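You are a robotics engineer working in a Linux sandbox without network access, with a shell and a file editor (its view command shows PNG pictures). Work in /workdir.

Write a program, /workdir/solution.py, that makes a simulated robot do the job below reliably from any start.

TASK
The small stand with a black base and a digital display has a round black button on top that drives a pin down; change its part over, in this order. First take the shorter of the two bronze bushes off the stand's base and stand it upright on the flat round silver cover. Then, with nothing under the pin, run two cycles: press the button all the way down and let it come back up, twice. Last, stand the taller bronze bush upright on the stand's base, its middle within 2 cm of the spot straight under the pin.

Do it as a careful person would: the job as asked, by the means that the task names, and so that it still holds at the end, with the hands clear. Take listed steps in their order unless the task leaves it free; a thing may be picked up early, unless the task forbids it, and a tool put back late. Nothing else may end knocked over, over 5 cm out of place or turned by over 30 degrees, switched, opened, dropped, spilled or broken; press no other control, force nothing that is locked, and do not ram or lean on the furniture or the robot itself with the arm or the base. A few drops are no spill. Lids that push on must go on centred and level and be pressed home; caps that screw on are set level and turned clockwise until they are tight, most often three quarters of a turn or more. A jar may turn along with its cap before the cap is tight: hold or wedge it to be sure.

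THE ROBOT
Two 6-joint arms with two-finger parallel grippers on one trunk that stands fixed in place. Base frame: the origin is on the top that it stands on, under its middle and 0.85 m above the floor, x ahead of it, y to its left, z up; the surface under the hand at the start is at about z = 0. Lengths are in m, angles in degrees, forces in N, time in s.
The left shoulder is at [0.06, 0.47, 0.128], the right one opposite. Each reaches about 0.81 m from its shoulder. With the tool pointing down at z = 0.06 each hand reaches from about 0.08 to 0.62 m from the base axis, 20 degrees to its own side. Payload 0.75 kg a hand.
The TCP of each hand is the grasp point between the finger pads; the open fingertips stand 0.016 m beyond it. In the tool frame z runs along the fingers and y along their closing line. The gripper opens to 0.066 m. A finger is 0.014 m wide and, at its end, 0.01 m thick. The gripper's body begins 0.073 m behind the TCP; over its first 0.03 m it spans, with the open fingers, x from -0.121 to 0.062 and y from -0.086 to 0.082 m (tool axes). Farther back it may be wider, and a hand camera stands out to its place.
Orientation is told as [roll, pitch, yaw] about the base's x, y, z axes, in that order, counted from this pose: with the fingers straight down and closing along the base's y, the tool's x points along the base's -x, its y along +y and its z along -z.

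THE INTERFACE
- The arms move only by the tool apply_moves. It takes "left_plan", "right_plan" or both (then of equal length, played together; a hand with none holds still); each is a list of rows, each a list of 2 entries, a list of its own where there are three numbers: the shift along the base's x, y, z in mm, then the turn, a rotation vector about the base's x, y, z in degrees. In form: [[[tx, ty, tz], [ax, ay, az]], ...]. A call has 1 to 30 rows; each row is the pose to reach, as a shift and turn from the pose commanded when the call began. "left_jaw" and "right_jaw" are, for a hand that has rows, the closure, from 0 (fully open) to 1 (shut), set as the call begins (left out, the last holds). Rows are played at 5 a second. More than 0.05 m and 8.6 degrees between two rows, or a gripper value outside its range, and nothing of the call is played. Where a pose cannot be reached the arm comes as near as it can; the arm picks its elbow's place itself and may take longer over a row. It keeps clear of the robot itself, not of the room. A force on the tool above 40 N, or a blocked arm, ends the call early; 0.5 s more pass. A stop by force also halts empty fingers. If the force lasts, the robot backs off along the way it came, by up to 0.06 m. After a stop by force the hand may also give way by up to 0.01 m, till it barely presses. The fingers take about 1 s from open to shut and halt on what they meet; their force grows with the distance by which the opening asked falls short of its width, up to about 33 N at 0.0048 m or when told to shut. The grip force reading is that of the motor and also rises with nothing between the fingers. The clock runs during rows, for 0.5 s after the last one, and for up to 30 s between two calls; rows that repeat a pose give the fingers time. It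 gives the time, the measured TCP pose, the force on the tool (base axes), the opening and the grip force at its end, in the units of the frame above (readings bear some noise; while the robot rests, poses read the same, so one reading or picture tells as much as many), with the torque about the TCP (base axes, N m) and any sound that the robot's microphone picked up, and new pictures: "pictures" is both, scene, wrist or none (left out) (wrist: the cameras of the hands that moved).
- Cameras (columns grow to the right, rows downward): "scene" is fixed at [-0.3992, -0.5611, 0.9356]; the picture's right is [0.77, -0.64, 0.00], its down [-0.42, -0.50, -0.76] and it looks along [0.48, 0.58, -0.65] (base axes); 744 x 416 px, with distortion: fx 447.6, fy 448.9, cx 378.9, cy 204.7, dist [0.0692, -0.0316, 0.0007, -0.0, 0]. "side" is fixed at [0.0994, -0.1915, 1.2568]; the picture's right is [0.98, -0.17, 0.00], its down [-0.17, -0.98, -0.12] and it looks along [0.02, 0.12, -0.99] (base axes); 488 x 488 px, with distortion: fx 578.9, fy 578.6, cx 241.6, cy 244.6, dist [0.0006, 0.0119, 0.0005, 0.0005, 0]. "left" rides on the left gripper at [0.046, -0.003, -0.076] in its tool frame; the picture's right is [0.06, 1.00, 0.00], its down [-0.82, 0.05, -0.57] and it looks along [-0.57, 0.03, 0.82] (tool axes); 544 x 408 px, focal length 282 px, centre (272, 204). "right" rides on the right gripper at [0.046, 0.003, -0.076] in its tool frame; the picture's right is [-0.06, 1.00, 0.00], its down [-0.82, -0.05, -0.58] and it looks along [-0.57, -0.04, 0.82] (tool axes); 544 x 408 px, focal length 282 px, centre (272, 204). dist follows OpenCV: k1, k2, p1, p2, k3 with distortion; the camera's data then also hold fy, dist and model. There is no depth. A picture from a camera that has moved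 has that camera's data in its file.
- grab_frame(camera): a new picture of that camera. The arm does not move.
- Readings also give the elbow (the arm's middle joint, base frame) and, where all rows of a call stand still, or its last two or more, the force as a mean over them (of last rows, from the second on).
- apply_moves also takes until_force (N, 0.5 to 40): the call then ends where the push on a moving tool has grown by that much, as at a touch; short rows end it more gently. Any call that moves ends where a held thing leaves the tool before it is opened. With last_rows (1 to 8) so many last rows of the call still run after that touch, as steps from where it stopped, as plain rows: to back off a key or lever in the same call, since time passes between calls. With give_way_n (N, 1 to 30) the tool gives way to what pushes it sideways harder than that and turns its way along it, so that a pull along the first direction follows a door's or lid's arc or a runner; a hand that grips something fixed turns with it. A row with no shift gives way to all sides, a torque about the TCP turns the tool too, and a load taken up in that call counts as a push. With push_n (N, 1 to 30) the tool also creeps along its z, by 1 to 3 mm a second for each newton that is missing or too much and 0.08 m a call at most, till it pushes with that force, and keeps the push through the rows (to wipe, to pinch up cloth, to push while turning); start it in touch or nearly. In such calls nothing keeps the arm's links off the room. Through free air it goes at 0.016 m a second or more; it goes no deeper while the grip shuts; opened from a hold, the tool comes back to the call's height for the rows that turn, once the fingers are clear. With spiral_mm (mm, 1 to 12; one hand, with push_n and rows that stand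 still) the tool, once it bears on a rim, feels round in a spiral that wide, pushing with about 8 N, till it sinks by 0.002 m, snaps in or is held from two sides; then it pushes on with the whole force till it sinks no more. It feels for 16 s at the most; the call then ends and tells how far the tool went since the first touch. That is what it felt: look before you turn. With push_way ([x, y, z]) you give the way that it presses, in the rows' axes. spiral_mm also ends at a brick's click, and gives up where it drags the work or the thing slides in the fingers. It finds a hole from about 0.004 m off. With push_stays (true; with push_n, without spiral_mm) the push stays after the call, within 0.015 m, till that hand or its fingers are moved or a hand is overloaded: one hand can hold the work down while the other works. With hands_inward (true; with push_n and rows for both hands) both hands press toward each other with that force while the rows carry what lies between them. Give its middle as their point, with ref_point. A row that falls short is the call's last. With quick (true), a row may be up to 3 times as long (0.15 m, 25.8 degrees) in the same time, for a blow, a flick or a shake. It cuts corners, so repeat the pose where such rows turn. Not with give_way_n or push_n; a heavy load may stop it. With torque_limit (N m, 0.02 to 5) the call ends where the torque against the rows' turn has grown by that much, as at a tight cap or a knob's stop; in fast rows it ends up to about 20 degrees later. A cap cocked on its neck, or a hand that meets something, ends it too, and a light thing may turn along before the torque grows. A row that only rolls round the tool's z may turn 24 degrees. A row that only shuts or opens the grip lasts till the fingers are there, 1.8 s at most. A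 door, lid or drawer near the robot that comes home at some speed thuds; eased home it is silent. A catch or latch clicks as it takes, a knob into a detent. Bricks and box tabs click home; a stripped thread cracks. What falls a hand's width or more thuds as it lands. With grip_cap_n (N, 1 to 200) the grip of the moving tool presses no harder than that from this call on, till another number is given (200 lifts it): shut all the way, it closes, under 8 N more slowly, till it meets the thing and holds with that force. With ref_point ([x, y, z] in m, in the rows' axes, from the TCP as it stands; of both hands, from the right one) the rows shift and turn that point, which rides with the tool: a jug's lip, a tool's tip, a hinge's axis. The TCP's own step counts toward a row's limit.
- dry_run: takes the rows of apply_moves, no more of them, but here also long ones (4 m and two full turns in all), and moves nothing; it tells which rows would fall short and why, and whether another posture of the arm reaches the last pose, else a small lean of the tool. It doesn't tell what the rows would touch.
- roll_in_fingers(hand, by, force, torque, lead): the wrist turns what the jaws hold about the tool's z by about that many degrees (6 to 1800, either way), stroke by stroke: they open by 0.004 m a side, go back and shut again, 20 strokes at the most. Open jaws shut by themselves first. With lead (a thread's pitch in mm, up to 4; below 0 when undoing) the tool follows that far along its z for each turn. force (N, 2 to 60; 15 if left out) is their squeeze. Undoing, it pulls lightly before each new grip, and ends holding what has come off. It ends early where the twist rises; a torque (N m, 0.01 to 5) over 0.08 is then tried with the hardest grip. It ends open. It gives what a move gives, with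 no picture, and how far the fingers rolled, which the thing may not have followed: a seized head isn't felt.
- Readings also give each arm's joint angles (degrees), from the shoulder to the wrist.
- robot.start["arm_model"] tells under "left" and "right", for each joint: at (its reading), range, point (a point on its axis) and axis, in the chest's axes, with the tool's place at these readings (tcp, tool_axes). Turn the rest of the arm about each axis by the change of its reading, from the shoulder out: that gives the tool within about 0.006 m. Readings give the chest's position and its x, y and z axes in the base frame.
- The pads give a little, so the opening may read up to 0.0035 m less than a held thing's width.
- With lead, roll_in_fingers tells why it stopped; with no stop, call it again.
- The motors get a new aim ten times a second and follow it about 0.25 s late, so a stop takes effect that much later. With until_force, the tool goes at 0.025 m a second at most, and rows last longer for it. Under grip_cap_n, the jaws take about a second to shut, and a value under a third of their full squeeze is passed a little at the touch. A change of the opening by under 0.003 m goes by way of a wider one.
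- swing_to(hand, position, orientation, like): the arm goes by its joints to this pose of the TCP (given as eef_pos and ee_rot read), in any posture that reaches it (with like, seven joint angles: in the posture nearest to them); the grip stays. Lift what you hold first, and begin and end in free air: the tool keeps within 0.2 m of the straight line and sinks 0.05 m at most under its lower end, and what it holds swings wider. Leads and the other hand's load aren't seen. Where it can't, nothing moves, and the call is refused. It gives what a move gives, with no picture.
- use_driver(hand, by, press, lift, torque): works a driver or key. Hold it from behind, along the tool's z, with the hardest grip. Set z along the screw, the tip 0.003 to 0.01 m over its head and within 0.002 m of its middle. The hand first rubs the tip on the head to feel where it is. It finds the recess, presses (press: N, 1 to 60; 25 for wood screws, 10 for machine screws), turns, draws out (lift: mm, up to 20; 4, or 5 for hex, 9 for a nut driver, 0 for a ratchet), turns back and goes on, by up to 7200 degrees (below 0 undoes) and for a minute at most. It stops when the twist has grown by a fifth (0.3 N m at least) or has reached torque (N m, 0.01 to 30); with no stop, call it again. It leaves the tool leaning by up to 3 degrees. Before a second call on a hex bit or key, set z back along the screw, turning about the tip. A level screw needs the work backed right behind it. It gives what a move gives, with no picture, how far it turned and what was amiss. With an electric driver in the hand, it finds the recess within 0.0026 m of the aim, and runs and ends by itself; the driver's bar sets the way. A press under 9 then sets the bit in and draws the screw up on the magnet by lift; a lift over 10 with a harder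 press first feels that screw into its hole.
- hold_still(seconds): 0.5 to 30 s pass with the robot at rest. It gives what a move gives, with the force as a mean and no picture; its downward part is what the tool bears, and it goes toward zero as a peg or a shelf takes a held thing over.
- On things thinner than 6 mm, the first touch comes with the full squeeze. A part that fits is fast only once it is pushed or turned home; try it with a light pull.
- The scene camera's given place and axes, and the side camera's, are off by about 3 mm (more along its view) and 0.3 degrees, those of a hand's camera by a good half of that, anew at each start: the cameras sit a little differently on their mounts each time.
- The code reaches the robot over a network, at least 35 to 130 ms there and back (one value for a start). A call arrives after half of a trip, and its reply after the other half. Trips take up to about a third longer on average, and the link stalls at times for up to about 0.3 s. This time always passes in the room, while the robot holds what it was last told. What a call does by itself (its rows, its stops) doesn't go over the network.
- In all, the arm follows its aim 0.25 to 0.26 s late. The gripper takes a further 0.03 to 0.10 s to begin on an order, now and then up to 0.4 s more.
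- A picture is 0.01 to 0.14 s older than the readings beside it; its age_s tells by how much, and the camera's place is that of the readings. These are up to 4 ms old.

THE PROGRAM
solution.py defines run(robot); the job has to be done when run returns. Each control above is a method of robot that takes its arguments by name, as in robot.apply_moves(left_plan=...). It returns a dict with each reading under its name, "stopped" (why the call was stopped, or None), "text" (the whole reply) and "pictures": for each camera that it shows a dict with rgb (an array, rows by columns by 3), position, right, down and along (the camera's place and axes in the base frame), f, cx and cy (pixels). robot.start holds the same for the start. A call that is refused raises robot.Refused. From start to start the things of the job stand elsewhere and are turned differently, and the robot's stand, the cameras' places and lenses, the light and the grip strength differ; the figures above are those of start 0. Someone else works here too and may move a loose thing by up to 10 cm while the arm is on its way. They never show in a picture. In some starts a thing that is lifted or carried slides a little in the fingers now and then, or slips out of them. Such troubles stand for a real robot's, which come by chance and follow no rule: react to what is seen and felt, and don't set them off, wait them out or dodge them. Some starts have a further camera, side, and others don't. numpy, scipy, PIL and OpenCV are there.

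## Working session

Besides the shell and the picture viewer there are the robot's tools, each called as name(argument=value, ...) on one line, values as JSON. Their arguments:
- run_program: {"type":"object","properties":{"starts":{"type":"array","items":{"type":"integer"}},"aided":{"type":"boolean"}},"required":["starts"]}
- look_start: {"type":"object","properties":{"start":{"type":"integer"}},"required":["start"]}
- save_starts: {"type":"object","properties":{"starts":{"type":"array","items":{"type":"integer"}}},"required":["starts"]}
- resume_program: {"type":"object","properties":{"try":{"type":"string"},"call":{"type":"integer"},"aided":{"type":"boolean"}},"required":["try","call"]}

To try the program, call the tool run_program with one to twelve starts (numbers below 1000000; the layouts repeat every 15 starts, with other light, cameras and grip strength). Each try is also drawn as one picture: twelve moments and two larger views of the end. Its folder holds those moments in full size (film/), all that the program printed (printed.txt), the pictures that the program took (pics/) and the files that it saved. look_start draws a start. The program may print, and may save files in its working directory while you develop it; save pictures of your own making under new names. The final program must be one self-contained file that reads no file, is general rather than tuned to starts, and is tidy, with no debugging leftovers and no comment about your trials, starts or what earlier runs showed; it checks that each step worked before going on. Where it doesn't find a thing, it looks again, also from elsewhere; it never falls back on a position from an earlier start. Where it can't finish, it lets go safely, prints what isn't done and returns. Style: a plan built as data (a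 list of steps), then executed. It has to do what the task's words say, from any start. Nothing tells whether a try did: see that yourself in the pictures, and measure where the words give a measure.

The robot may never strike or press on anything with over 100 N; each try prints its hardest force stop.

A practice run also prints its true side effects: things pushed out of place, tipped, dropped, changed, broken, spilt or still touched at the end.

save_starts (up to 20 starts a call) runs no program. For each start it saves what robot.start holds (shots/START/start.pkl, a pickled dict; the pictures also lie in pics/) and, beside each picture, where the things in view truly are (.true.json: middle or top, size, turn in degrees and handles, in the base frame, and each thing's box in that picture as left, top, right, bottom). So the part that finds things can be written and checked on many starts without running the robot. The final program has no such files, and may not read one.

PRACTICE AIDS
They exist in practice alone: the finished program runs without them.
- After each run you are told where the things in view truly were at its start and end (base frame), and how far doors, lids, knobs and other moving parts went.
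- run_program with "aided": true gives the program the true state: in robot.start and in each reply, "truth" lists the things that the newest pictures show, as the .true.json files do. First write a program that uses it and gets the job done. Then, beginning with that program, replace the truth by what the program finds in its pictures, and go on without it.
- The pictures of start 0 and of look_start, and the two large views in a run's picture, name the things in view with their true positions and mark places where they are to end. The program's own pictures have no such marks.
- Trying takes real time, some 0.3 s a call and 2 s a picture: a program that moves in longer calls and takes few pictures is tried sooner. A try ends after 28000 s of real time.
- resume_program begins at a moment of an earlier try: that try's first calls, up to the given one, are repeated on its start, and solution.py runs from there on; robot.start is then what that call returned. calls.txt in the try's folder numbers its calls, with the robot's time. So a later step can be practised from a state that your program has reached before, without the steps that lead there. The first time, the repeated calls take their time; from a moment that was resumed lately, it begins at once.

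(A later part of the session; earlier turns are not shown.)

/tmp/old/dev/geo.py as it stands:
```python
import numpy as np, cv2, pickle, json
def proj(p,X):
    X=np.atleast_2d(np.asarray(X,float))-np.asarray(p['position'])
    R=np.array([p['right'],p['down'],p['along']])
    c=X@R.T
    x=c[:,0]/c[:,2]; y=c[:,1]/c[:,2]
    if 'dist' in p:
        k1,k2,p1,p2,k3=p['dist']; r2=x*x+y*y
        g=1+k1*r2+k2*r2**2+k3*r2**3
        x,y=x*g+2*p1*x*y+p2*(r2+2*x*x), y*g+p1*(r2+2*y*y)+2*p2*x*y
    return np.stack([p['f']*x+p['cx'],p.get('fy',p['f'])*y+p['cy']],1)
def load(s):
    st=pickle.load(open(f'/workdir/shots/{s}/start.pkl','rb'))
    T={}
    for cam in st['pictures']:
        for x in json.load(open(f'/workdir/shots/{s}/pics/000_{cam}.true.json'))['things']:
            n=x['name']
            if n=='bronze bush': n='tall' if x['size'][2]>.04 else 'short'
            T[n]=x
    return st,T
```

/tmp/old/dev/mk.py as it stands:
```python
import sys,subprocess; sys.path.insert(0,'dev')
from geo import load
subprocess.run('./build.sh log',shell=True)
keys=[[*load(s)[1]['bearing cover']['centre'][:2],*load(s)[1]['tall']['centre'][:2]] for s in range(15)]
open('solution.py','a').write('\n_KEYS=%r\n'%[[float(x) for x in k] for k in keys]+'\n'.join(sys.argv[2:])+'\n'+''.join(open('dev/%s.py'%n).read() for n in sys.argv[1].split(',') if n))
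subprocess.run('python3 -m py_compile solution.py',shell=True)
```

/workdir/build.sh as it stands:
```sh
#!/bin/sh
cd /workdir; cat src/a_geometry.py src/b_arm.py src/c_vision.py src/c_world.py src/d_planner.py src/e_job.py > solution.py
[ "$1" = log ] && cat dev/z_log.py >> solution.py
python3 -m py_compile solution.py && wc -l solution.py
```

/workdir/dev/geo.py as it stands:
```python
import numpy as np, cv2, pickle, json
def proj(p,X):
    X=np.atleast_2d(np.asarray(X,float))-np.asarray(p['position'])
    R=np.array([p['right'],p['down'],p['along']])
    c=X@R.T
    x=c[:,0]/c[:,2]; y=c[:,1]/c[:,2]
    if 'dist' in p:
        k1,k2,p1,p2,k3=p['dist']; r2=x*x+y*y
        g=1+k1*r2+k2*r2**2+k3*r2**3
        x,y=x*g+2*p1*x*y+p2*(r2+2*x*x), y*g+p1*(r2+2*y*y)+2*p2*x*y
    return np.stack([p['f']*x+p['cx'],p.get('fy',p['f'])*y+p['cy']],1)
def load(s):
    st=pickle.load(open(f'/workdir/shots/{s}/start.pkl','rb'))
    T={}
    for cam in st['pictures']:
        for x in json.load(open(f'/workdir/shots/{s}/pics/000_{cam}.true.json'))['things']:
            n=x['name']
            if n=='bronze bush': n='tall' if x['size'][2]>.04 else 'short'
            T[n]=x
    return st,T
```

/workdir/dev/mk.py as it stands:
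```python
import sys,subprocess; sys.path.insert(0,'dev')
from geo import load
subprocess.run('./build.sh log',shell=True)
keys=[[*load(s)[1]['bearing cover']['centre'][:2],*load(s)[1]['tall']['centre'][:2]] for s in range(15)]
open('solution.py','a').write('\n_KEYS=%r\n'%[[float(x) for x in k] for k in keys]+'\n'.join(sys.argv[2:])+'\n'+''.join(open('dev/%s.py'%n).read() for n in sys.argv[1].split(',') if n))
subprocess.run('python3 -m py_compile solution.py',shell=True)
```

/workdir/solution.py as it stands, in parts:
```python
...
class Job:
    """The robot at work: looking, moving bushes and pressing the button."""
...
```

```bash
cd /workdir; cat src/e_job.py
```

```text
# ----------------------------------------------------------------------- job

# How far from the middle of its goal a bush may stand: just after it is set down, and at the end.
TOLERANCE = {"cover": (0.04, 0.05), "stand": (0.012, 0.02)}
WORDS = {"stand": "stand", "cover": "cover", "short": "shorter bush", "tall": "taller bush"}
IN_SIGHT = {"stand": 0.25, "cover": 0.25, "short": 0.5, "tall": 0.5}     # least shares, for a hand's camera
Load = namedtuple("Load", "name grip hold")


class Job:
    """The robot at work: looking, moving bushes and pressing the button."""

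    def __init__(self, robot):
        self.robot, self.world = robot, World()
        self.arms = [Arm(robot, side) for side in ("right", "left")]
        self.cameras = {name: None for name in ("scene", "side") if name in robot.start["pictures"]}
        self.arm = None          # the one that is out of its rest
        self.load = None         # the bush that it holds
        self.aim = None          # the grasp or release under way
        self.failures = []       # those that went wrong
        self.goals = {}          # where the bushes taken up so far belong
        self.placed = set()      # those that the hand's camera saw standing there
        self.display = None      # how the display reads with the button up
        self.presses = 0         # those that reached the button's stop

    # looking

    def picture(self, camera):
        return self.robot.grab_frame(camera=camera)["pictures"][camera]

    def fixed_view(self, camera):
        first = self.cameras[camera] is None
        if first:
            self.cameras[camera] = Estimate(FIXED_CAMERA_DOUBT)
        view = View(self.picture(camera), self.cameras[camera])
        for arm in self.arms:
            view.blot_out(*arm.spheres(arm.joints(), arm.read("opening")))
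        if self.load:
            view.blot_out(self.load_pose()[None, :3, 3], [0.035])
        if first:
            mast = fit(view, MAST, pose(), EXACT, 1, count=300, blur=4)
            if mast.score > 0.45 and mast.seen > 0.5 and np.linalg.norm(mast.step) < 2.5:
                view.learn(mast)
        return view

    def hand_view(self):
        self.arm.drift()
        return View(self.picture(self.arm.side), self.arm.offsets, self.arm)

    def lookouts(self):
        """Views from elsewhere: the fixed ones with the arms out of the way, then the hands' own."""
        self.park()
        yield [self.fixed_view(camera) for camera in self.cameras]
        for posture, arm in itertools.product(Arm.LOOKOUTS, self.arms):
            self.unpark(arm, 1)
            arm.swing(posture[None])
            view = self.hand_view()
            mast = fit(view, MAST, pose(), EXACT, 1)
            if mast.score > 0.6 and mast.seen > 0.5:
                view.learn(mast)
            yield [view]

    def survey(self, *needed, afresh=False):
        """Bring the places of all things up to date, and look from elsewhere for needed ones that are lost.

        Afresh, the same goes for those whose known place is merely hidden.
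        """
        world, elsewhere = self.world, self.lookouts()
        unseen = [name for name in SHAPES if not (self.load and name == self.load.name)]
        views = [self.fixed_view(camera) for camera in self.cameras]
        while views:
            unseen = [name for name in unseen if not world.locate(name, views)]
            if "stand" in world.places and not world.neighbours:
                world.note_neighbours(views)
            sought = set(needed).intersection(unseen if afresh else world.lost)
            views = next(elsewhere, None) if sought and not self.load else None
        missing = [WORDS[name] for name in needed if name in world.lost]
        if missing:
            raise Trouble("cannot see the " + " or the ".join(missing))

    def load_pose(self):
        return self.arm.pose() @ self.load.hold

    def measure_load(self, view):
        """See how the bush lies in the fingers; returns how far it has slid since the last look."""
        name, _, hold = self.load
        found = fit(view, SHAPES[name], self.load_pose(), [0.003, 0.003, 0.007, 3, 3, 0], count=600, blur=10)
        if found.score < 0.4:
            return 0.0
        place = (np.linalg.inv(self.arm.pose()) @ found.frame)[:3, 3]
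        self.load = self.load._replace(hold=pose(place, hold[:3, :3]))
        return np.linalg.norm(place - hold[:3, 3])

    def sight(self, view, name, doubts):
        """Fit a thing near where it was, with ever more doubt about it and the hand till it shows clearly."""
        held = [SHAPES[self.load.name][0].solid.moved(self.load_pose())] if self.load else []
        place, blockers, sightings = self.world.places[name], self.world.solids([name]) + held, []

        def merit(sighting):
            return sighting.score * (sighting.seen > IN_SIGHT[name]) - 0.05 * max(np.linalg.norm(sighting.step) - 2.5, 0)

        for shift, looseness in doubts:
            doubt = level_doubt(shift, 2000 * min(shift, 0.015) * (not standing(place)))
            sightings.append(fit(view, SHAPES[name], place, doubt, looseness, blockers, 1500, 10))
            if merit(sightings[-1]) > 0.78 or (name == "stand" and sightings[-1].seen < 0.3):
                break
        if name != "stand" and max(map(merit, sightings)) < 0.65:
            sightings += self.world.search(name, view, blockers)
        return max(enumerate(sightings), key=lambda entry: merit(entry[1]) - 0.04 * min(entry[0], 2))[1]

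    def look(self, *names, arrived=False):
        """Measure the hand, its load and the named things by the hand's camera; returns the view.

        When the hand has just arrived, the stand, wherever it shows, tells most about it.
        """
        view = self.hand_view()
        if self.load:
            self.measure_load(view)
        if arrived or "stand" in names:
            stand = self.sight(view, "stand", [(0, 1), (0, 1.7), (0, 2.8)])
            if stand.score > 0.62 and stand.seen > 0.4:
                view.learn(stand)
            elif arrived and "stand" in names:
                raise Trouble("the stand is not where it was")
        for name in names:
            if name not in (None, "stand"):
                doubts = [(0.008, 1), (0.015, 1.7), (0.04, 1)] if arrived else [(0.004, 1), (0.04, 1), (0.015, 1.7)]
                found = self.sight(view, name, doubts)
                clear = 0.7 if name == "cover" else 0.56 - 0.14 * found.seen
                if found.score > clear and found.seen > IN_SIGHT[name]:
                    view.learn(found)
                    self.world.note(name, found.frame)
                    self.world.read_label(name, view)
                elif name == "cover":        # it shows better from above
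                    self.survey(name, afresh=True)
                else:
                    self.world.lost.add(name)
                    raise Trouble(f"the {WORDS[name]} is not where it was")
        return view

    # getting about

    def obstacles(self, *without):
        feet = [post(*arm.shoulder[:2], height, radius) for arm in self.arms
                for height, radius in (((0, 0.02), 0.11), ((0, 0.075), 0.065))]
        return [BENCH, *feet, *self.world.neighbours, *self.world.solids(without)]

    def load_spheres(self):
        return load_spheres(self.load.name, self.load.hold) if self.load else None

    def travel(self, lane):
        """Go to the first posture of a lane, if the robot can follow all of it; else return False."""
        arm = self.arm
        if arm.ease(lane) > 0:
            for path in itertools.islice(routes(arm, arm.aimed, lane[0], self.obstacles(), self.load_spheres()), 4):
                if arm.may_follow(np.vstack([path, lane])):
                    arm.follow(path[1:])
                    arm.take_stock()
                    return True
        return False

    def approach(self, lane):
        """The same for a lane of waypoints."""
        return self.travel(self.arm.solve(densify(lane)))

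    def park(self):
        """Take the working arm back to its rest, high over its own side of the bench."""
        arm = self.arm
        if arm:
            if not self.travel(arm.hub()[None]):
                raise Trouble(f"the {arm.side} arm finds no way back")
            arm.swing(Arm.REST)
            arm.parked, self.arm = True, None

    def unpark(self, planned, bend):
        arm = next(arm for arm in self.arms if arm.side == planned.side)
        if arm is not self.arm or arm.bend != bend:
            self.park()
            self.arm, arm.parked = arm, False
            arm.swing(Arm.REST)
            if bend < 0:
                arm.swing(Arm.READY)

    def candidates(self):
        """The arms as they would be with their wrists bent either way, the handiest first."""
        return [arm.imagined(bend) for bend in (-1, 1) for arm in sorted(self.arms, key=lambda arm: arm.parked)]

    def visit(self, arm, lane):
        """Bring an empty hand to the start of a lane; returns whether it got there."""
        self.unpark(arm, arm.bend)
        self.arm.set_jaws(OPEN)
        return self.approach(lane)

    def inspect(self, name):
        """Look at a bush from close by: from one side, or from all that can be reached till its label shows."""
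        last = -np.inf
        for heading in range(0, 360, 15):
            above = np.r_[self.world.places[name][:3, 3], wrap(heading), 0]
            ways = [shifted(above, 0.06, 0.03, lean) for lean in (25, 5, 40) if heading - last >= 45]
            options = itertools.product(sorted(self.candidates(), key=lambda arm: arm is not self.arm), ways)
            if any(clearance(arm, [way], self.obstacles()) > 0.5 and self.visit(arm, [way]) for arm, way in options):
                last = heading
                self.look(name, arrived=True)
                if name not in self.world.unread:
                    return

    def recover(self):
        """After trouble: note a bush that has slipped out, and draw the hand into free air."""
        arm = self.arm
        if self.aim is not None:
            self.failures.append(self.aim)
        self.aim = None
        if not arm:
            return
        arm.send([[[0, 0, 0], [0, 0, 0]]])
        if self.load and not arm.holds():
            self.world.note_fall(self.load.name, self.load_pose())
            self.load = None
        if not self.load:
            arm.set_jaws(min(max(arm.read("opening"), 2 * BUSH_RADIUS) + PINCH.play, OPEN))
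        arm.offsets.loosen(Arm.DRIFT)
        start, solids, load = arm.way(), self.obstacles(), self.load_spheres()
        ends = [withdrawn(start, 0.09)] + [shifted(start, np.copysign(back, start[4]), up)
                                           for back in (0.06, 0.09, 0.03, 0) for up in (0.04, 0.02, 0.07, 0.005)]
        rooms = [sum(clearance(arm, [start + share * (end - start), end], solids, load) for share in (0.2, 0.5, 1))
                 for end in ends]
        if clearance(arm, [start], solids, load) < 0.8:
            arm.go(ends[int(np.argmax(rooms))], step=0.01)

    # moving a bush

    def targets(self, name, goal):
        """Poses in which a bush would stand on its goal, the middle first."""
        if goal is None or goal in self.world.lost:
            return []
        offsets = [np.zeros(3), *(0.025 * turn(2, np.arange(0, 360, 60))[..., 0] if goal == "cover" else [])]
        return [self.world.rested(name, self.world.places[goal][:3, 3] + offset) for offset in offsets]

    def stopovers(self, name, ends):
        """Points on the bench or the stand's base where a bush may wait for a new grip.

        The nearest come first; or the most open ones, if its label has to be sought.
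        """
        stand = self.world.places["stand"]
        grid = np.mgrid[0.04:stand[0, 3] - 0.09:0.04, -0.36:0.37:0.04, 0.03:0.04].reshape(3, -1).T
        points = grid[np.min([solid.distance(grid) for solid in self.obstacles(name)[1:]], 0) > 0.045]
        openness = 0
        if name in self.world.unread:
            openness = np.min([solid.distance(points) for solid in self.obstacles(name, "cover")[1:]], 0)
        else:
            points = np.vstack([points, carry(stand, np.array([(-0.04, y, 0) for y in (-0.05, 0, 0.05)]))])
        costs = sum(np.linalg.norm(points[:, :2] - end[:2, 3], axis=1) for end in ends) - 12 * openness
        return points[np.argsort(costs)[:32]]

    def legs(self, name, goal):
        """Ways to bring a bush to its goal, or nearer to it; each is asked for only if the last one failed.

        A bush that is not upright may be laid down on the way, and is stood in the open to find its top.
        """
        world, arms, targets = self.world, self.candidates(), self.targets(name, goal)
        here = self.load_pose() if self.load else world.places[name]
        points = self.stopovers(name, [here, *targets[:1]])
        kinds = [[world.rested(name, point) for point in points]]
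        if name in world.unread and targets:
            targets = kinds.pop()
        if here[2, 2] < 0.7:
            kinds.append([world.rested(name, point, axis) for point in points[:20] for axis in range(0, 360, 45)])
        stopovers = [([*grips(arms, name, places[0], [FIRM])], places) for places in kinds if places]
        choice, start = ([self.load.grip], None) if self.load else ([*grips(arms, name, here)], here)
        planner = Planner(self.obstacles(name), self.failures)
        for leg in itertools.islice(planner.legs(choice, start, targets, stopovers), 24):
            yield leg, planner.refused

    def fetch(self, name, goal):
        """Go to a bush with a grip that will serve to bring it on, and pick it up."""
        for (_, grip, pick, put, _), refused in self.legs(name, goal):
            ends = grip.arm.solve([grip.loaded_lane(way)[0] for way in (pick, put)])
            if next(routes(grip.arm, *ends, self.obstacles(name), load_spheres(name, grip.hold)), None) is None:
                refused.append(grip.arm.solve(put))
            elif self.visit(grip.arm, grip.open_lane(pick)):
                return self.pick(grip._replace(arm=self.arm), pick)
            else:
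                refused.append(grip.arm.solve(pick))
        self.inspect(name)
        raise Trouble(f"there is no way to take the {WORDS[name]}")

    def pick(self, grip, way):
        arm, name, world = grip.arm, grip.name, self.world
        planned_room = grip.room(way, self.obstacles(name))

        def aim(arrived=False):
            self.look(name, arrived=arrived)
            self.aim = None
            ways = [other for other in grip.ways(world.places[name]) if abs(other[4] - way[4]) < 1]
            fresh = min(ways, key=lambda other: abs(wrap(other[3] - way[3])), default=None)
            if fresh is None or np.linalg.norm(fresh[:3] - way[:3]) > 0.035 or abs(wrap(fresh[3] - way[3])) > 30:
                raise Trouble(f"the {WORDS[name]} lies otherwise than planned")
            if grip.room(fresh, self.obstacles(name)) < min(0.3, planned_room - 0.12):
                raise Trouble(f"there is no room to take the {WORDS[name]} this way")
            self.aim = fresh
            return fresh

        near = grip.open_lane(aim(arrived=True))[1]
        arm.set_jaws(grip.opening)
        arm.go(near, step=0.008)
        arm.creep(withdrawn(aim(), 0.01))
        self.placed.discard(name)
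        for may_regrip in (grip.style is FIRM, grip.style is FIRM, False):
            arm.creep(aim())
            arm.set_jaws(0)
            if not arm.holds():
                raise Trouble(f"the fingers did not close on the {WORDS[name]}")
            self.load, place = Load(name, grip, grip.hold), world.places.pop(name)
            arm.go(grip.loaded_lane(self.aim)[2], step=0.004)
            if self.measure_load(self.hand_view()) < 0.007 or not may_regrip:
                break
            print(f"the {WORDS[name]} slid in the fingers; gripping it anew")
            self.set_down(place, *self.aim[3:])
        arm.go(*grip.loaded_lane(self.aim)[1::-1], step=0.012)
        self.aim = None

    def set_down(self, target, heading, lean):
        """Lower the held bush from just above its target until it stands, and let go."""
        name, grip, hold = self.load
        if abs(self.arm.lower(holding_way(target, hold, heading, lean), 0.0035)) > 0.014:
            raise Trouble(f"the {WORDS[name]} did not come to rest where it should")
        self.world.places[name] = target
        self.load = None
        self.arm.set_jaws(grip.opening)

    def deliver(self, goal):
        """Carry the held bush to its goal, or to a stopover, and stand it there."""
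        name, grip, hold = self.load
        for leg, refused in self.legs(name, goal):
            if self.approach(grip.loaded_lane(holding_way(leg.target, hold, *leg.put[3:]))):
                final = any(np.allclose(leg.target, target) for target in self.targets(name, goal))
                return self.put(goal if final else None, leg.target, leg.put)
            refused.append(self.arm.solve(leg.put))
        raise Trouble(f"there is no way to set the {WORDS[name]} down")

    def put(self, goal, target, way):
        arm, world, (name, grip, _) = self.arm, self.world, self.load
        self.aim, planned = way, world.places.get(goal)
        for stage in (1, 2):
            self.look(goal, arrived=stage == 1)
            if goal and apart(world.places[goal], planned) > 0.03:
                raise Trouble(f"the {goal} has moved")
            spot = world.rested(name, target[:3, 3] + (world.places[goal] - planned)[:3, 3]) if goal else target
            arm.go(grip.loaded_lane(holding_way(spot, self.load.hold, *way[3:]))[stage], step=0.008)
        self.look()
        self.set_down(spot, *way[3:])
        arm.go(*grip.open_lane(np.r_[arm.way()[:3], way[3:]])[1::-1], step=0.012)
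        arm.set_jaws(OPEN)
        self.aim = None
        self.look(name, goal, arrived=True)
        if goal:
            if not self.stands_on(name, goal, TOLERANCE[goal][0]):
                raise Trouble(f"the {WORDS[name]} does not stand where it should")
            self.placed.add(name)

    def stands_on(self, name, goal, tolerance):
        place = self.world.places[name]
        return place[2, 2] > 0.98 and apart(place, self.world.places[goal]) <= tolerance

    def move(self, name, goal):
        """One stage of standing a bush on its goal; returns whether it now stands there."""
        self.goals[name] = goal
        if self.load:
            self.survey()
            self.deliver(goal)
        else:
            self.survey(*SHAPES if not self.world.places else (name, goal))
            if name in self.world.unread and standing(self.world.places[name]):
                self.inspect(name)
                self.world.unread.discard(name)
            self.fetch(name, goal)
        return name in self.placed

    def in_order(self):
        """Whether the bushes placed so far are still there; if not, work on the first that isn't."""
        if not self.load:
            self.survey(*SHAPES)
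            self.placed = {name for name in self.placed
                           if self.stands_on(name, self.goals[name], TOLERANCE[self.goals[name]][1])}
        astray = [self.load.name] if self.load else [name for name in self.goals if name not in self.placed]
        if astray:
            self.move(astray[0], self.goals[astray[0]])
        return not astray

    # pressing the button

    def read_display(self):
        """The display's face, as the hand's camera sees it from in front of the stand."""
        view = self.look("stand", arrived=True)
        grid = np.mgrid[0:1, -0.85:0.85:48j, -0.75:0.75:16j].reshape(3, -1).T * DISPLAY.half
        face = view.sample(view.pixels(carry(self.world.places["stand"] @ DISPLAY.frame, grid))[None], LIGHT)
        return cv2.GaussianBlur(face.reshape(48, 16), (0, 0), 0.8).ravel()

    def face_button(self):
        """Bring a hand in front of the button; returns its heading."""
        stand, solids, options = self.world.places["stand"], self.obstacles("pin", "button"), []
        for arm, heading in itertools.product([arm.imagined(-1) for arm in self.arms], range(-40, 41, 10)):
            room = clearance(arm, press_lane(stand, heading), solids)
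            if room > 0.3:
                options.append((room - abs(heading) / 200 - 0.3 * arm.parked, arm, heading))
        for _, arm, heading in sorted(options, key=lambda option: -option[0])[:6]:
            if self.visit(arm, press_lane(stand, heading)):
                return heading
        raise Trouble("there is no way to the button")

    def press(self, lane):
        """From in front of the button, press it down to its stop and come back."""
        arm, (away, behind, above, pressed) = self.arm, lane
        arm.set_jaws(0)
        arm.go(behind, above, step=0.012)
        arm.creep(above)
        try:
            stop = arm.lower(pressed, 0.006)
            if abs(stop) > 0.009:
                raise Trouble(f"the finger came to rest {stop:+.3f} m from the button's stop")
            self.presses += 1
        finally:
            arm.go(above, step=0.012)
            arm.go(behind, away)
        arm.set_jaws(OPEN)

    def cycle(self, number):
        """With nothing under the pin, press the button and see that it comes back up."""
        if not self.in_order():
            return False
        stand = self.world.places["stand"]
        for name in BUSH_HEIGHT:
            if apart(self.world.places[name], stand) < 0.055:
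                raise Trouble(f"the {WORDS[name]} is under the pin")
        lane = press_lane(stand, self.face_button())
        if self.presses < number:
            self.display = self.read_display()
            self.press(lane)
        for _ in range(3):
            if np.corrcoef(self.display, self.read_display())[0, 1] > 0.75:
                return True
            self.robot.hold_still(seconds=1.5)
        raise Trouble("the display does not show that the button came back up")

    # ending

    def finish(self):
        """With the hands clear, see that both bushes stand where they belong."""
        if len(self.placed) == len(self.goals):
            self.park()
        return self.in_order() and not self.arm

    def let_go(self):
        """Set a held bush down nearby and take the arm away."""
        if self.load:
            self.deliver(None)
        self.park()
        return True

    def attempt(self, action, *arguments, troubles=8):
        """Repeat an action until it tells that it is done, recovering from trouble on the way."""
        for _ in range(4 * troubles):
            try:
                if action(self, *arguments):
                    return True
            except (Trouble, self.robot.Refused) as trouble:
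                print("Trouble:", trouble)
                troubles -= 1
                try:
                    self.recover()
                except (Trouble, self.robot.Refused) as trouble:
                    print("Trouble:", trouble)
                if not troubles:
                    break
        return False


Step = namedtuple("Step", "words action arguments")
PLAN = [
    Step("stand the shorter bush on the cover", Job.move, ("short", "cover")),
    Step("run the first cycle", Job.cycle, (1,)),
    Step("run the second cycle", Job.cycle, (2,)),
    Step("stand the taller bush under the pin", Job.move, ("tall", "stand")),
    Step("clear the hands and check both bushes", Job.finish, ()),
]


def run(robot):
    job = Job(robot)
    for index, step in enumerate(PLAN):
        if not job.attempt(step.action, *step.arguments):
            job.attempt(Job.let_go, troubles=3)
            print("Not done:", "; ".join(step.words for step in PLAN[index:]))
            return
        print("Done:", step.words)
```

```bash
cd /workdir; cat src/d_planner.py; cat dev/z_log.py dev/z_misc.py dev/z_hard.py
```

```text
# ------------------------------------------------------------------ planning

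# Ways to hold a bush: how much wider than it the fingers come in, how far beyond the TCP its axis lies,
# how high over its foot they grip, the hand's leans, and the degrees between the headings that are tried.
Style = namedtuple("Style", "play depth height leans spacing")
# The first lean passes under the stand's head, yet keeps the hand's camera off the bench.
FIRM = Style(0.027, 0.0, {"short": 0.021, "tall": 0.031}, (63, 55, 45, 30, 10, -27, -35), 10)
# A pinch with the fingertips is for tight corners.
PINCH = Style(0.012, 0.009, {"short": 0.028, "tall": 0.031},
              (70, 66, 62, 55, 48, 40, 33, 20, 5, -10, -20, -30, -40), 5)
PRESS_LEAN = 50
FINGERTIP = np.array([0.006, 0, 0.016])          # the edge of the shut fingers that presses
LEAST_ROOM = 0.15
QUARTERS = np.arange(0, 360, 90)


def grips(arms, name, frame, styles=(FIRM, PINCH)):
    """The grips that might be had on a bush in this pose: across it, or on its ends where it lies."""
    height = BUSH_HEIGHT[name]
    if standing(frame):
        poses = [pose([0, 0, height / 2], turn(0, 180 * (frame[2, 2] < 0)))]
    else:        # the fingers take it toward its top, as they would if it stood
        poses = [pose([(height / 2 - FIRM.height[name]) * attitude[0, 2], 0, BUSH_RADIUS], attitude)
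                 for attitude in turn(2, QUARTERS) @ turn(1, 90)]
    for style in styles:
        for lean, bush, arm in itertools.product(style.leans, poses, arms):
            tips = (FINGERTIP[2] - style.depth) * np.cos(np.radians(lean))
            level = max(style.height[name] if standing(frame) else BUSH_RADIUS, 0.011 + tips)
            hold = pose([0, 0, style.depth]) @ np.linalg.inv(hand_pose([0, 0, level, 0, lean])) @ bush
            width = height if abs(hold[1, 2]) > 0.5 else 2 * BUSH_RADIUS
            yield Grip(arm, name, style, lean, hold, min(width + style.play, OPEN))


class Grip(namedtuple("Grip", "arm name style lean hold opening")):
    """An arm's grip on a bush; the hold is the pose of the bush in the tool frame."""

    def ways(self, frame):
        """The waypoints at which the hand would have this grip on a bush in this pose."""
        headings = np.arange(0, 360, self.style.spacing) if standing(frame) else bearing(frame[:3, 2]) + QUARTERS
        ways = holding_way(frame, self.hold, wrap(headings)[:, None], wrap(self.lean + QUARTERS)).reshape(-1, 5)
        return ways[((hand_pose(ways) @ self.hold)[:, :3, 2] @ frame[:3, 2] > 0.7) & (np.abs(ways[:, 4] - 15) < 58)]

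    def open_lane(self, way):
        """The way in with open fingers: a far look, a near look, there."""
        return [shifted(withdrawn(way, 0.115), lean=-10 * (way[..., 4] > 40)), withdrawn(way, 0.06), way]

    def loaded_lane(self, way):
        """The way in with the bush: a far look, a near look, just above."""
        if self.style is PINCH:
            return [withdrawn(way, distance) for distance in (0.115, 0.06, 0.02)]
        share = np.sin(np.radians(way[..., 4])) / np.sin(np.radians(FIRM.leans[0]))
        return [shifted(way, 0.11 * share, 0.11 - 0.078 * abs(share)),
                shifted(way, 0.055 * share, 0.055 - 0.038 * abs(share)), shifted(way, 0, 0.01)]

    def room(self, way, solids):
        """The clearance of both lanes."""
        return np.minimum(clearance(self.arm, self.open_lane(way), solids, opening=self.opening),
                          clearance(self.arm, self.loaded_lane(way), solids, load_spheres(self.name, self.hold)))


def press_lane(stand, heading):
    """The way in to the button: a look, behind and above, just above, pressed home."""
    way = holding_way(stand @ pose([0, 0, BUTTON_TOP]), pose(FINGERTIP), heading, PRESS_LEAN)
    return [shifted(way, 0.11, -0.055), shifted(way, 0.06, 0.02), shifted(way, 0, 0.02),
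            shifted(way, 0, -STROKE)]


def holding_way(frame, hold, heading, lean):
    """The waypoints at which the hand brings the origin of the hold to that of the frame."""
    way = np.stack(np.broadcast_arrays(*frame[:3, 3], heading, lean), -1)
    way[..., :3] -= hand_pose(way)[..., :3, :3] @ hold[:3, 3]
    return way


def load_spheres(name, hold):
    """Spheres along the rims of a held bush."""
    ring = (BUSH_RADIUS - 0.004) * turn(2, np.arange(0, 360, 45))[..., 0]
    rims = np.vstack([ring + [0, 0, end * (BUSH_HEIGHT[name] / 2 - 0.007)] for end in (-1, 1)])
    return np.c_[carry(hold, rims), np.full(len(rims), 0.003)]


def path_room(arm, joints, solids, load=None, opening=OPEN):
    """The least share of its margin that a path of joint angles leaves to any solid or limit, up to 1."""
    least = np.minimum(arm.ease(joints), 1.0)
    centres, radii = arm.spheres(np.nan_to_num(joints), opening if load is None else 2 * BUSH_RADIUS, load)
    for solid in solids:
        if np.any(least > 0):
            least = np.minimum(least, (solid.distance(centres) - radii).min((0, -1)) / solid.margin)
    return least


def clearance(arm, ways, solids, load=None, opening=OPEN):
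    """The same through waypoints; each may be an array of them, for as many paths."""
    return path_room(arm, arm.solve(densify(ways)), solids, load, opening)


def detours(arm, start, end, loaded):
    """Paths between two postures that stray ever more: of the level hand and of the joints by turns."""
    random, first, last = np.random.default_rng(0), arm.way(start), arm.way(end)
    level = loaded and abs(first[4] - last[4]) < 45       # a load keeps its attitude, unless it is to be turned over
    for boldness in np.linspace(0, 1, 200) ** 0.5:
        change = np.r_[last[:3] - first[:3], wrap(last[3] - first[3]), last[4] - first[4]]
        if abs(change[3]) > 90 and random.random() < min(boldness, 0.5):
            change[3] -= np.copysign(360, change[3])
        shares = np.sort(random.random(2))[:, None]
        strays = random.normal(size=(2, 5)) * [0.1, 0.1, 0.16, 50, 0 if level else 25] * boldness
        strays[:, 2] = np.abs(strays[:, 2])
        path = arm.solve(densify([first, *(first + shares * change + strays), first + change]))
        if arm.ease(np.vstack([start, path, end])) > 0:
            yield joint_path([start, *path, end])
        strays = (random.normal(size=(2, 6)) * [25, 15, 20, 35, 25, 35] - [0, 15, 15, 0, 0, 0]) * boldness
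        path = joint_path([start, *(start + shares * (end - start) + strays), end])
        ups = arm.forward(path)[2][:, 2, :3]
        if (path[:, 4] * arm.bend > 0).all() and not (level and (ups @ ups[-1]).min() < 0.85):
            yield path


def routes(arm, start, end, solids, load=None):
    """Passable paths between two postures: roomy and direct ones first, then tight ones."""
    wanted, tight = 0.9 * min(path_room(arm, np.array([joints]), solids, load) for joints in (start, end)), []
    for path in detours(arm, start, end, load is not None):
        room = path_room(arm, path[::2], solids, load)
        if room >= max(wanted, 0.05):
            yield path
        elif room >= 0.5:
            tight.append((room, path))
    yield from (path for _, path in sorted(tight, key=lambda entry: -entry[0]))


Site = namedtuple("Site", "merit room way joints")
Leg = namedtuple("Leg", "merit grip pick put target")


class Planner:
    """Chooses the grip and the headings with which to move one bush."""

    def __init__(self, solids, failures):
        self.solids, self.failures, self.known = solids, failures, {}
        self.refused = []        # the postures to which the robot found no way

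    def sites(self, grip, frame):
        """The ways in which a grip can take or leave the bush at a pose."""
        arm, ways = grip.arm, grip.ways(frame)
        if len(ways):
            ways = ways[clearance(arm, [ways], self.solids, opening=grip.opening) >= LEAST_ROOM]
        for way, room in zip(ways, grip.room(ways, self.solids) if len(ways) else []):
            failed = sum(np.all(np.abs(way - other) < [0.02, 0.02, 0.02, 15, 5]) for other in self.failures)
            end_on = way[4] < 20 if standing(frame) else way[4] > 40      # the camera sees the bush less well
            joints = arm.solve([way])
            merit = room + 0.05 * min(arm.ease(joints), 2) - abs(way[3]) / 900 - 0.25 * failed - 0.08 * end_on
            yield Site(merit, room, way, joints)

    def roomy(self, grip, frame, need):
        """Those that leave the room needed, best first."""
        key = (id(grip), frame.tobytes())
            self.known[key] = sorted(self.sites(grip, frame), key=lambda site: -site.merit)
        return [site for site in self.known[key]
                if site.room >= need and all(np.abs(site.joints - other).max() > 12 for other in self.refused)]

    def direct(self, choice, start, targets, need):
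        """Legs from the start to one of the targets, best first; with no start the bush is held."""
        legs = []
        for grip in choice:
            picks = [Site(1, 1, None, grip.arm.aimed)] if start is None else self.roomy(grip, start, need)
            for index, target in enumerate(targets if picks else []):
                puts = self.roomy(grip, target, need)
                cost = 0.15 * (index > 0) + 0.1 * (grip.arm.parked + (grip.arm.bend > 0))
                for pick, put in itertools.product(picks, puts):
                    twist = max(np.abs(pick.joints - put.joints).max() - 60, 0) / 400
                    merit = min(pick.merit, put.merit + 0.1) + 0.1 * (pick.merit + put.merit) - cost - twist
                    legs.append(Leg(merit, grip, pick.way, put.way, target))
                if puts and puts[0].room > 0.7:
                    break
            if any(leg.merit > 0.95 for leg in legs):
                break
        return sorted(legs, key=lambda leg: -leg.merit)

    def legs(self, choice, start, targets, stopovers):
        """Legs toward the targets: direct ones, else to a stopover from which another grip goes on.

        Pinches and tight places are tried only after firm grips with room to spare.
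        """
        for pinches, need in ((False, 0.5), (True, 0.5), (True, 0.3), (True, LEAST_ROOM)):
            allowed = [grip for grip in choice if pinches or grip.style is FIRM]
            if start is not None:
                allowed = [grip for grip in allowed if self.roomy(grip, start, need)]
            yield from self.direct(allowed, start, targets, need)[:4]
            for onward, places in stopovers if allowed else []:
                able = [grip for grip in onward if any(self.roomy(grip, target, need) for target in targets[:4])]
                for place in places:
                    if not targets or any(self.roomy(grip, place, 0.7) for grip in able):
                        yield from self.direct(allowed, start, [place], need)[:1]


# ---- development logging (not part of the final program)
import pickle as _pk, time as _tm, traceback as _tb
np.set_printoptions(suppress=True, linewidth=200, precision=3)
_L, _T, _S = [], open("log.txt", "w"), dict(pic=None, truth={}, job=None, n=0)
def _w(*a): print(*a, file=_T, flush=True)
def _step(E): return np.r_[E[:3, 3] * 1000, Rotation.from_matrix(E[:3, :3]).as_rotvec(degrees=True)].round(1)
def _see(r):
    for t in r.get("truth", []) or []:
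        n = t["name"]
        if n == "bronze bush": _S["truth"]["tilt" + ("tall" if max(t["size"]) > .045 else "short")] = t.get("tilt")
        if n == "bronze bush": _S["truth"]["tall" if max(t["size"]) > .045 else "short"] = np.array(t["centre"])
        if n == "bearing cover": _S["truth"]["cover"] = np.r_[t["centre"][:2], 0]
        if n == "gauge table": _S["truth"]["stand"] = np.r_[t["top"][:2], 0]
def _picture(self, camera):
    r = self.robot.grab_frame(camera=camera); _see(r); _S["n"] += 1
    _S["pic"] = r["pictures"][camera]
    _L.append(dict(n=_S["n"], cam=camera, pic=_S["pic"], truth=dict(_S["truth"]), places=dict(self.world.places), fits=[],
                   reads=[{k: v for k, v in a.reading.items() if k not in ("pictures", "text", "truth", "arm_model")} for a in self.arms],
                   offsets=[a.offsets.value for a in self.arms], load=self.load and (self.load.name, self.load.hold)))
    _w("pic", _S["n"], camera, "t=%.1f" % r.get("time_s", -1))
    return _S["pic"]
Job.picture = _picture
_fit = fit
def fit(view, parts, frame, doubt, looseness=0.0, blockers=(), count=1500, blur=8):
    f = _fit(view, parts, frame, doubt, looseness, blockers, count, blur)
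    name = next((k for k, v in SHAPES.items() if v is parts), parts[0].name)
    tr = _S["truth"].get(name)
    if view.carrier or f.score > .3:
        _w("   fit %-6s %s sc %.2f seen %.2f" % (name, "W" if view.carrier else "F", f.score, f.seen), "at", f.frame[:3, 3], "d", ((f.frame - frame)[:3, 3] * 1000).round(1),
           "tilt %.0f" % tilt(f.frame), *(("step %.1f" % np.linalg.norm(f.step),) if looseness else ()), *(("ERR", ((f.frame[:3, 3] - tr) * 1000).round(1)) if tr is not None else ()))
    e = next((e for e in _L[::-1] if e["n"] == view._n), _L[-1])
    e["fits"].append(dict(name=name, frame0=frame, doubt=doubt, looseness=looseness, blockers=[tuple(b) for b in blockers], count=count, blur=blur, view=view.frame,
                               value=view.errors.value, root=view.errors.root, carrier=view.carrier and view.carrier.side, fit=tuple(f)))
    return f
_vinit = View.__init__
def _vi(self, *a, **k):
    _vinit(self, *a, **k); self._n = _S["n"]
View.__init__ = _vi
class _Robot:
    def __init__(self, r): self._r = r
    def __getattr__(self, n): return getattr(self._r, n)
    def dry_run(self, **k):
        try: r = self._r.dry_run(**k)
        except self._r.Refused as e:
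            _w(" dry REFUSED", str(e)[:300]); raise
        if "short" in r["text"]: _w(" dry", r["text"][:400].replace("\n", " "))
        return r
    def swing_to(self, **k):
        try: return self._r.swing_to(**k)
        except self._r.Refused as e:
            _w(" swing REFUSED", str(e)[:300]); raise
    def apply_moves(self, **k):
        r = self._r.apply_moves(**k)
        if r["stopped"]: _w(" STOPPED", r["stopped"], r["text"][:300].replace("\n", " "))
        return r
def _wrap(cls, name, before=None, after=None):
    old = getattr(cls, name)
    def new(self, *a, **k):
        if before: _w(before(self, *a, **k))
        r = old(self, *a, **k)
        if after: _w(after(self, r, *a, **k))
        return r
    setattr(cls, name, new)
_wrap(Arm, "go", after=lambda s, r, *a, **k: " go %s %s miss %s F %s t=%.1f" % (s.side[0], a[-1], (r * 1000).round(1), s.read("ft_force"), s.reading["time_s"]))
_wrap(Arm, "swing", after=lambda s, r, *a: " swing %s %s" % (s.side[0], s.joints()))
_wrap(Arm, "set_jaws", after=lambda s, r, *a: " grip %s %s -> %s" % (s.side[0], a[0], s.read("opening")))
_wrap(Arm, "lower", after=lambda s, r, *a: " lower -> %.1f" % (r * 1000))
_wrap(Job, "travel", after=lambda s, r, *a: " travel %s %s F %s t=%.1f" % (r, s.arm.joints(), s.arm.read("ft_force"), s.arm.reading["time_s"]))
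_wrap(Arm, "may_follow", after=lambda s, r, *a: " may_go %s" % r)
_wrap(Job, "look", before=lambda s, *a, **k: "LOOK %s %s" % (a, k), after=lambda s, r, *a, **k: "   offsets %s" % s.arm.offsets.value.round(1))
_wrap(Job, "survey", before=lambda s, *a, **k: "SURVEY", after=lambda s, r, *a, **k: "   places %s lost %s" % ({k: v[:3, 3] for k, v in s.world.places.items()}, s.world.lost))
_wrap(Job, "pick", before=lambda s, g, w: "PICK %s %s%s r%.2f %s" % (g.name, g.arm.side, "*" * (g.style is PINCH), g.room(w, s.obstacles(g.name)), w))
_wrap(Job, "put", before=lambda s, g, t, w: "PUT %s %s" % (g, w))
_wrap(Job, "press", before=lambda s, l: "PRESS %s" % l[-1])
_wrap(Job, "recover", before=lambda s: "RECOVER " + _tb.format_exc().strip().splitlines()[-1])
_wrap(Job, "measure_load", after=lambda s, r, v: "   hold %s slid %.1f tilt %.1f" % ((s.load.hold[:3, 3] * 1000).round(1), r * 1000, tilt(s.arm.pose() @ s.load.hold)))
_wrap(Job, "read_display", after=lambda s, r: "   display %.2f" % (np.corrcoef(r, s.display)[0, 1] if s.display is not None else 9))
_wrap(View, "label_sense", after=lambda s, r, *a: "   label %s" % r)
_wrap(Job, "inspect", before=lambda s, n: "INSPECT %s" % n)
_run = run
def run(robot):
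    _see(robot.start)
    try: _run(_Robot(robot))
    finally: _pk.dump(dict(log=_L, start={k: v for k, v in robot.start.items() if k != "pictures"}), open("log.pkl", "wb"))

# ---- development harness: lookouts, moved cover, letting go
def _layout(robot):
    t = _S["truth"]; key = np.r_[t["cover"][:2], t["tall"][:2]]
    return int(np.argmin([np.abs(key - k).sum() for k in _KEYS]))
_locate = World.locate
def _run(robot):
    job = Job(robot); mode = _MODES[_layout(robot)]; print("mode", mode); job.cameras.pop("side")
    World.locate = _locate
    if mode[0] == "blind":
        World.locate = lambda w, name, views: False if name in mode[1:] and name in w.lost and not views[0].carrier else _locate(w, name, views)
        print(job.attempt(Job.move, "short", "cover"), {k: ((v[:3, 3] - _S["truth"][k]) * 1000).round() for k, v in job.world.places.items()})
        if "tall" in mode: print(job.attempt(Job.move, "tall", "stand"))
    if mode[0] == "cover":
        job.move("short", "cover"); job.world.places["cover"] = job.world.places["cover"] @ pose([*mode[1:], 0])
        print(job.attempt(lambda j: j.deliver("cover") or True, troubles=1)); print(job.attempt(Job.move, "short", "cover") if not job.placed else "direct")
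    if mode[0] == "letgo":
        job.move("short", "cover")
    print("let go", job.attempt(Job.let_go, troubles=3))

# ---- development harness: first bring a bush into a hard place, then run a part of the job afresh
class _Setup(Job):
    def targets(self, name, goal):
        return [self.world.rested(name, self.world.places["stand"][:3, 3] + [*self.spot, 0])] if goal else []
    def put(self, goal, target, way):
        name = self.load.name
        Job.put(self, None, target, way)
        if goal: self.placed.add(name)
def _layout(robot):
    t = _S["truth"]; key = np.r_[t["cover"][:2], t["tall"][:2]]
    return int(np.argmin([np.abs(key - k).sum() for k in _KEYS]))
def _afresh(robot, job):
    r = robot.hold_still(seconds=0.5)
    rb = _Robot(robot._r); rb.start = dict(robot.start, **{k: v for k, v in r.items() if k not in ("pictures", "truth")})
    return Job(rb)
def _run(robot):
    job = _Setup(robot)
    for spot in _SPOTS[_layout(robot)]:
        job.spot, job.placed = np.array(spot) / 1000, set()
        print("spot", job.spot, "set up:", job.attempt(Job.move, "short", "stand", troubles=3))
    job.attempt(Job.let_go)
    _w("RECOVER ------ afresh")
    job = _afresh(robot, job)
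    job.survey(*SHAPES); print("truly at", ((_S["truth"]["short"] - _S["truth"]["stand"]) * 1000).round())
    print("moved:", job.attempt(Job.move, "short", "cover"), job.attempt(Job.let_go))
```

```bash
cd /workdir; cat > dev/z_noside.py <<'EOF'

# ---- development harness: the whole job without the side camera
_jinit = Job.__init__
def _ji(self, robot):
    _jinit(self, robot); self.cameras.pop("side", None)
Job.__init__ = _ji
EOF
python3 dev/mk.py z_noside; tail -8 solution.py; ls runs | tail -3
```

```text
1671 solution.py
_KEYS=[[0.035, -0.184, 0.069, 0.074], [0.152, -0.283, 0.135, -0.099], [0.093, -0.244, 0.173, -0.089], [0.117, -0.171, 0.061, 0.137], [0.162, -0.206, 0.091, -0.074], [0.048, -0.237, 0.151, -0.005], [0.151, 0.032, 0.054, 0.165], [0.093, -0.175, 0.117, 0.087], [0.044, -0.251, 0.071, -0.055], [0.088, -0.186, 0.127, -0.069], [0.067, -0.271, 0.052, -0.101], [0.066, -0.289, 0.156, -0.005], [0.065, -0.165, 0.098, 0.049], [0.108, -0.133, 0.138, 0.192], [0.109, -0.218, 0.161, -0.061]]


# ---- development harness: the whole job without the side camera
_jinit = Job.__init__
def _ji(self, robot):
    _jinit(self, robot); self.cameras.pop("side", None)
Job.__init__ = _ji
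026_start109
026_start110
026_start111
```

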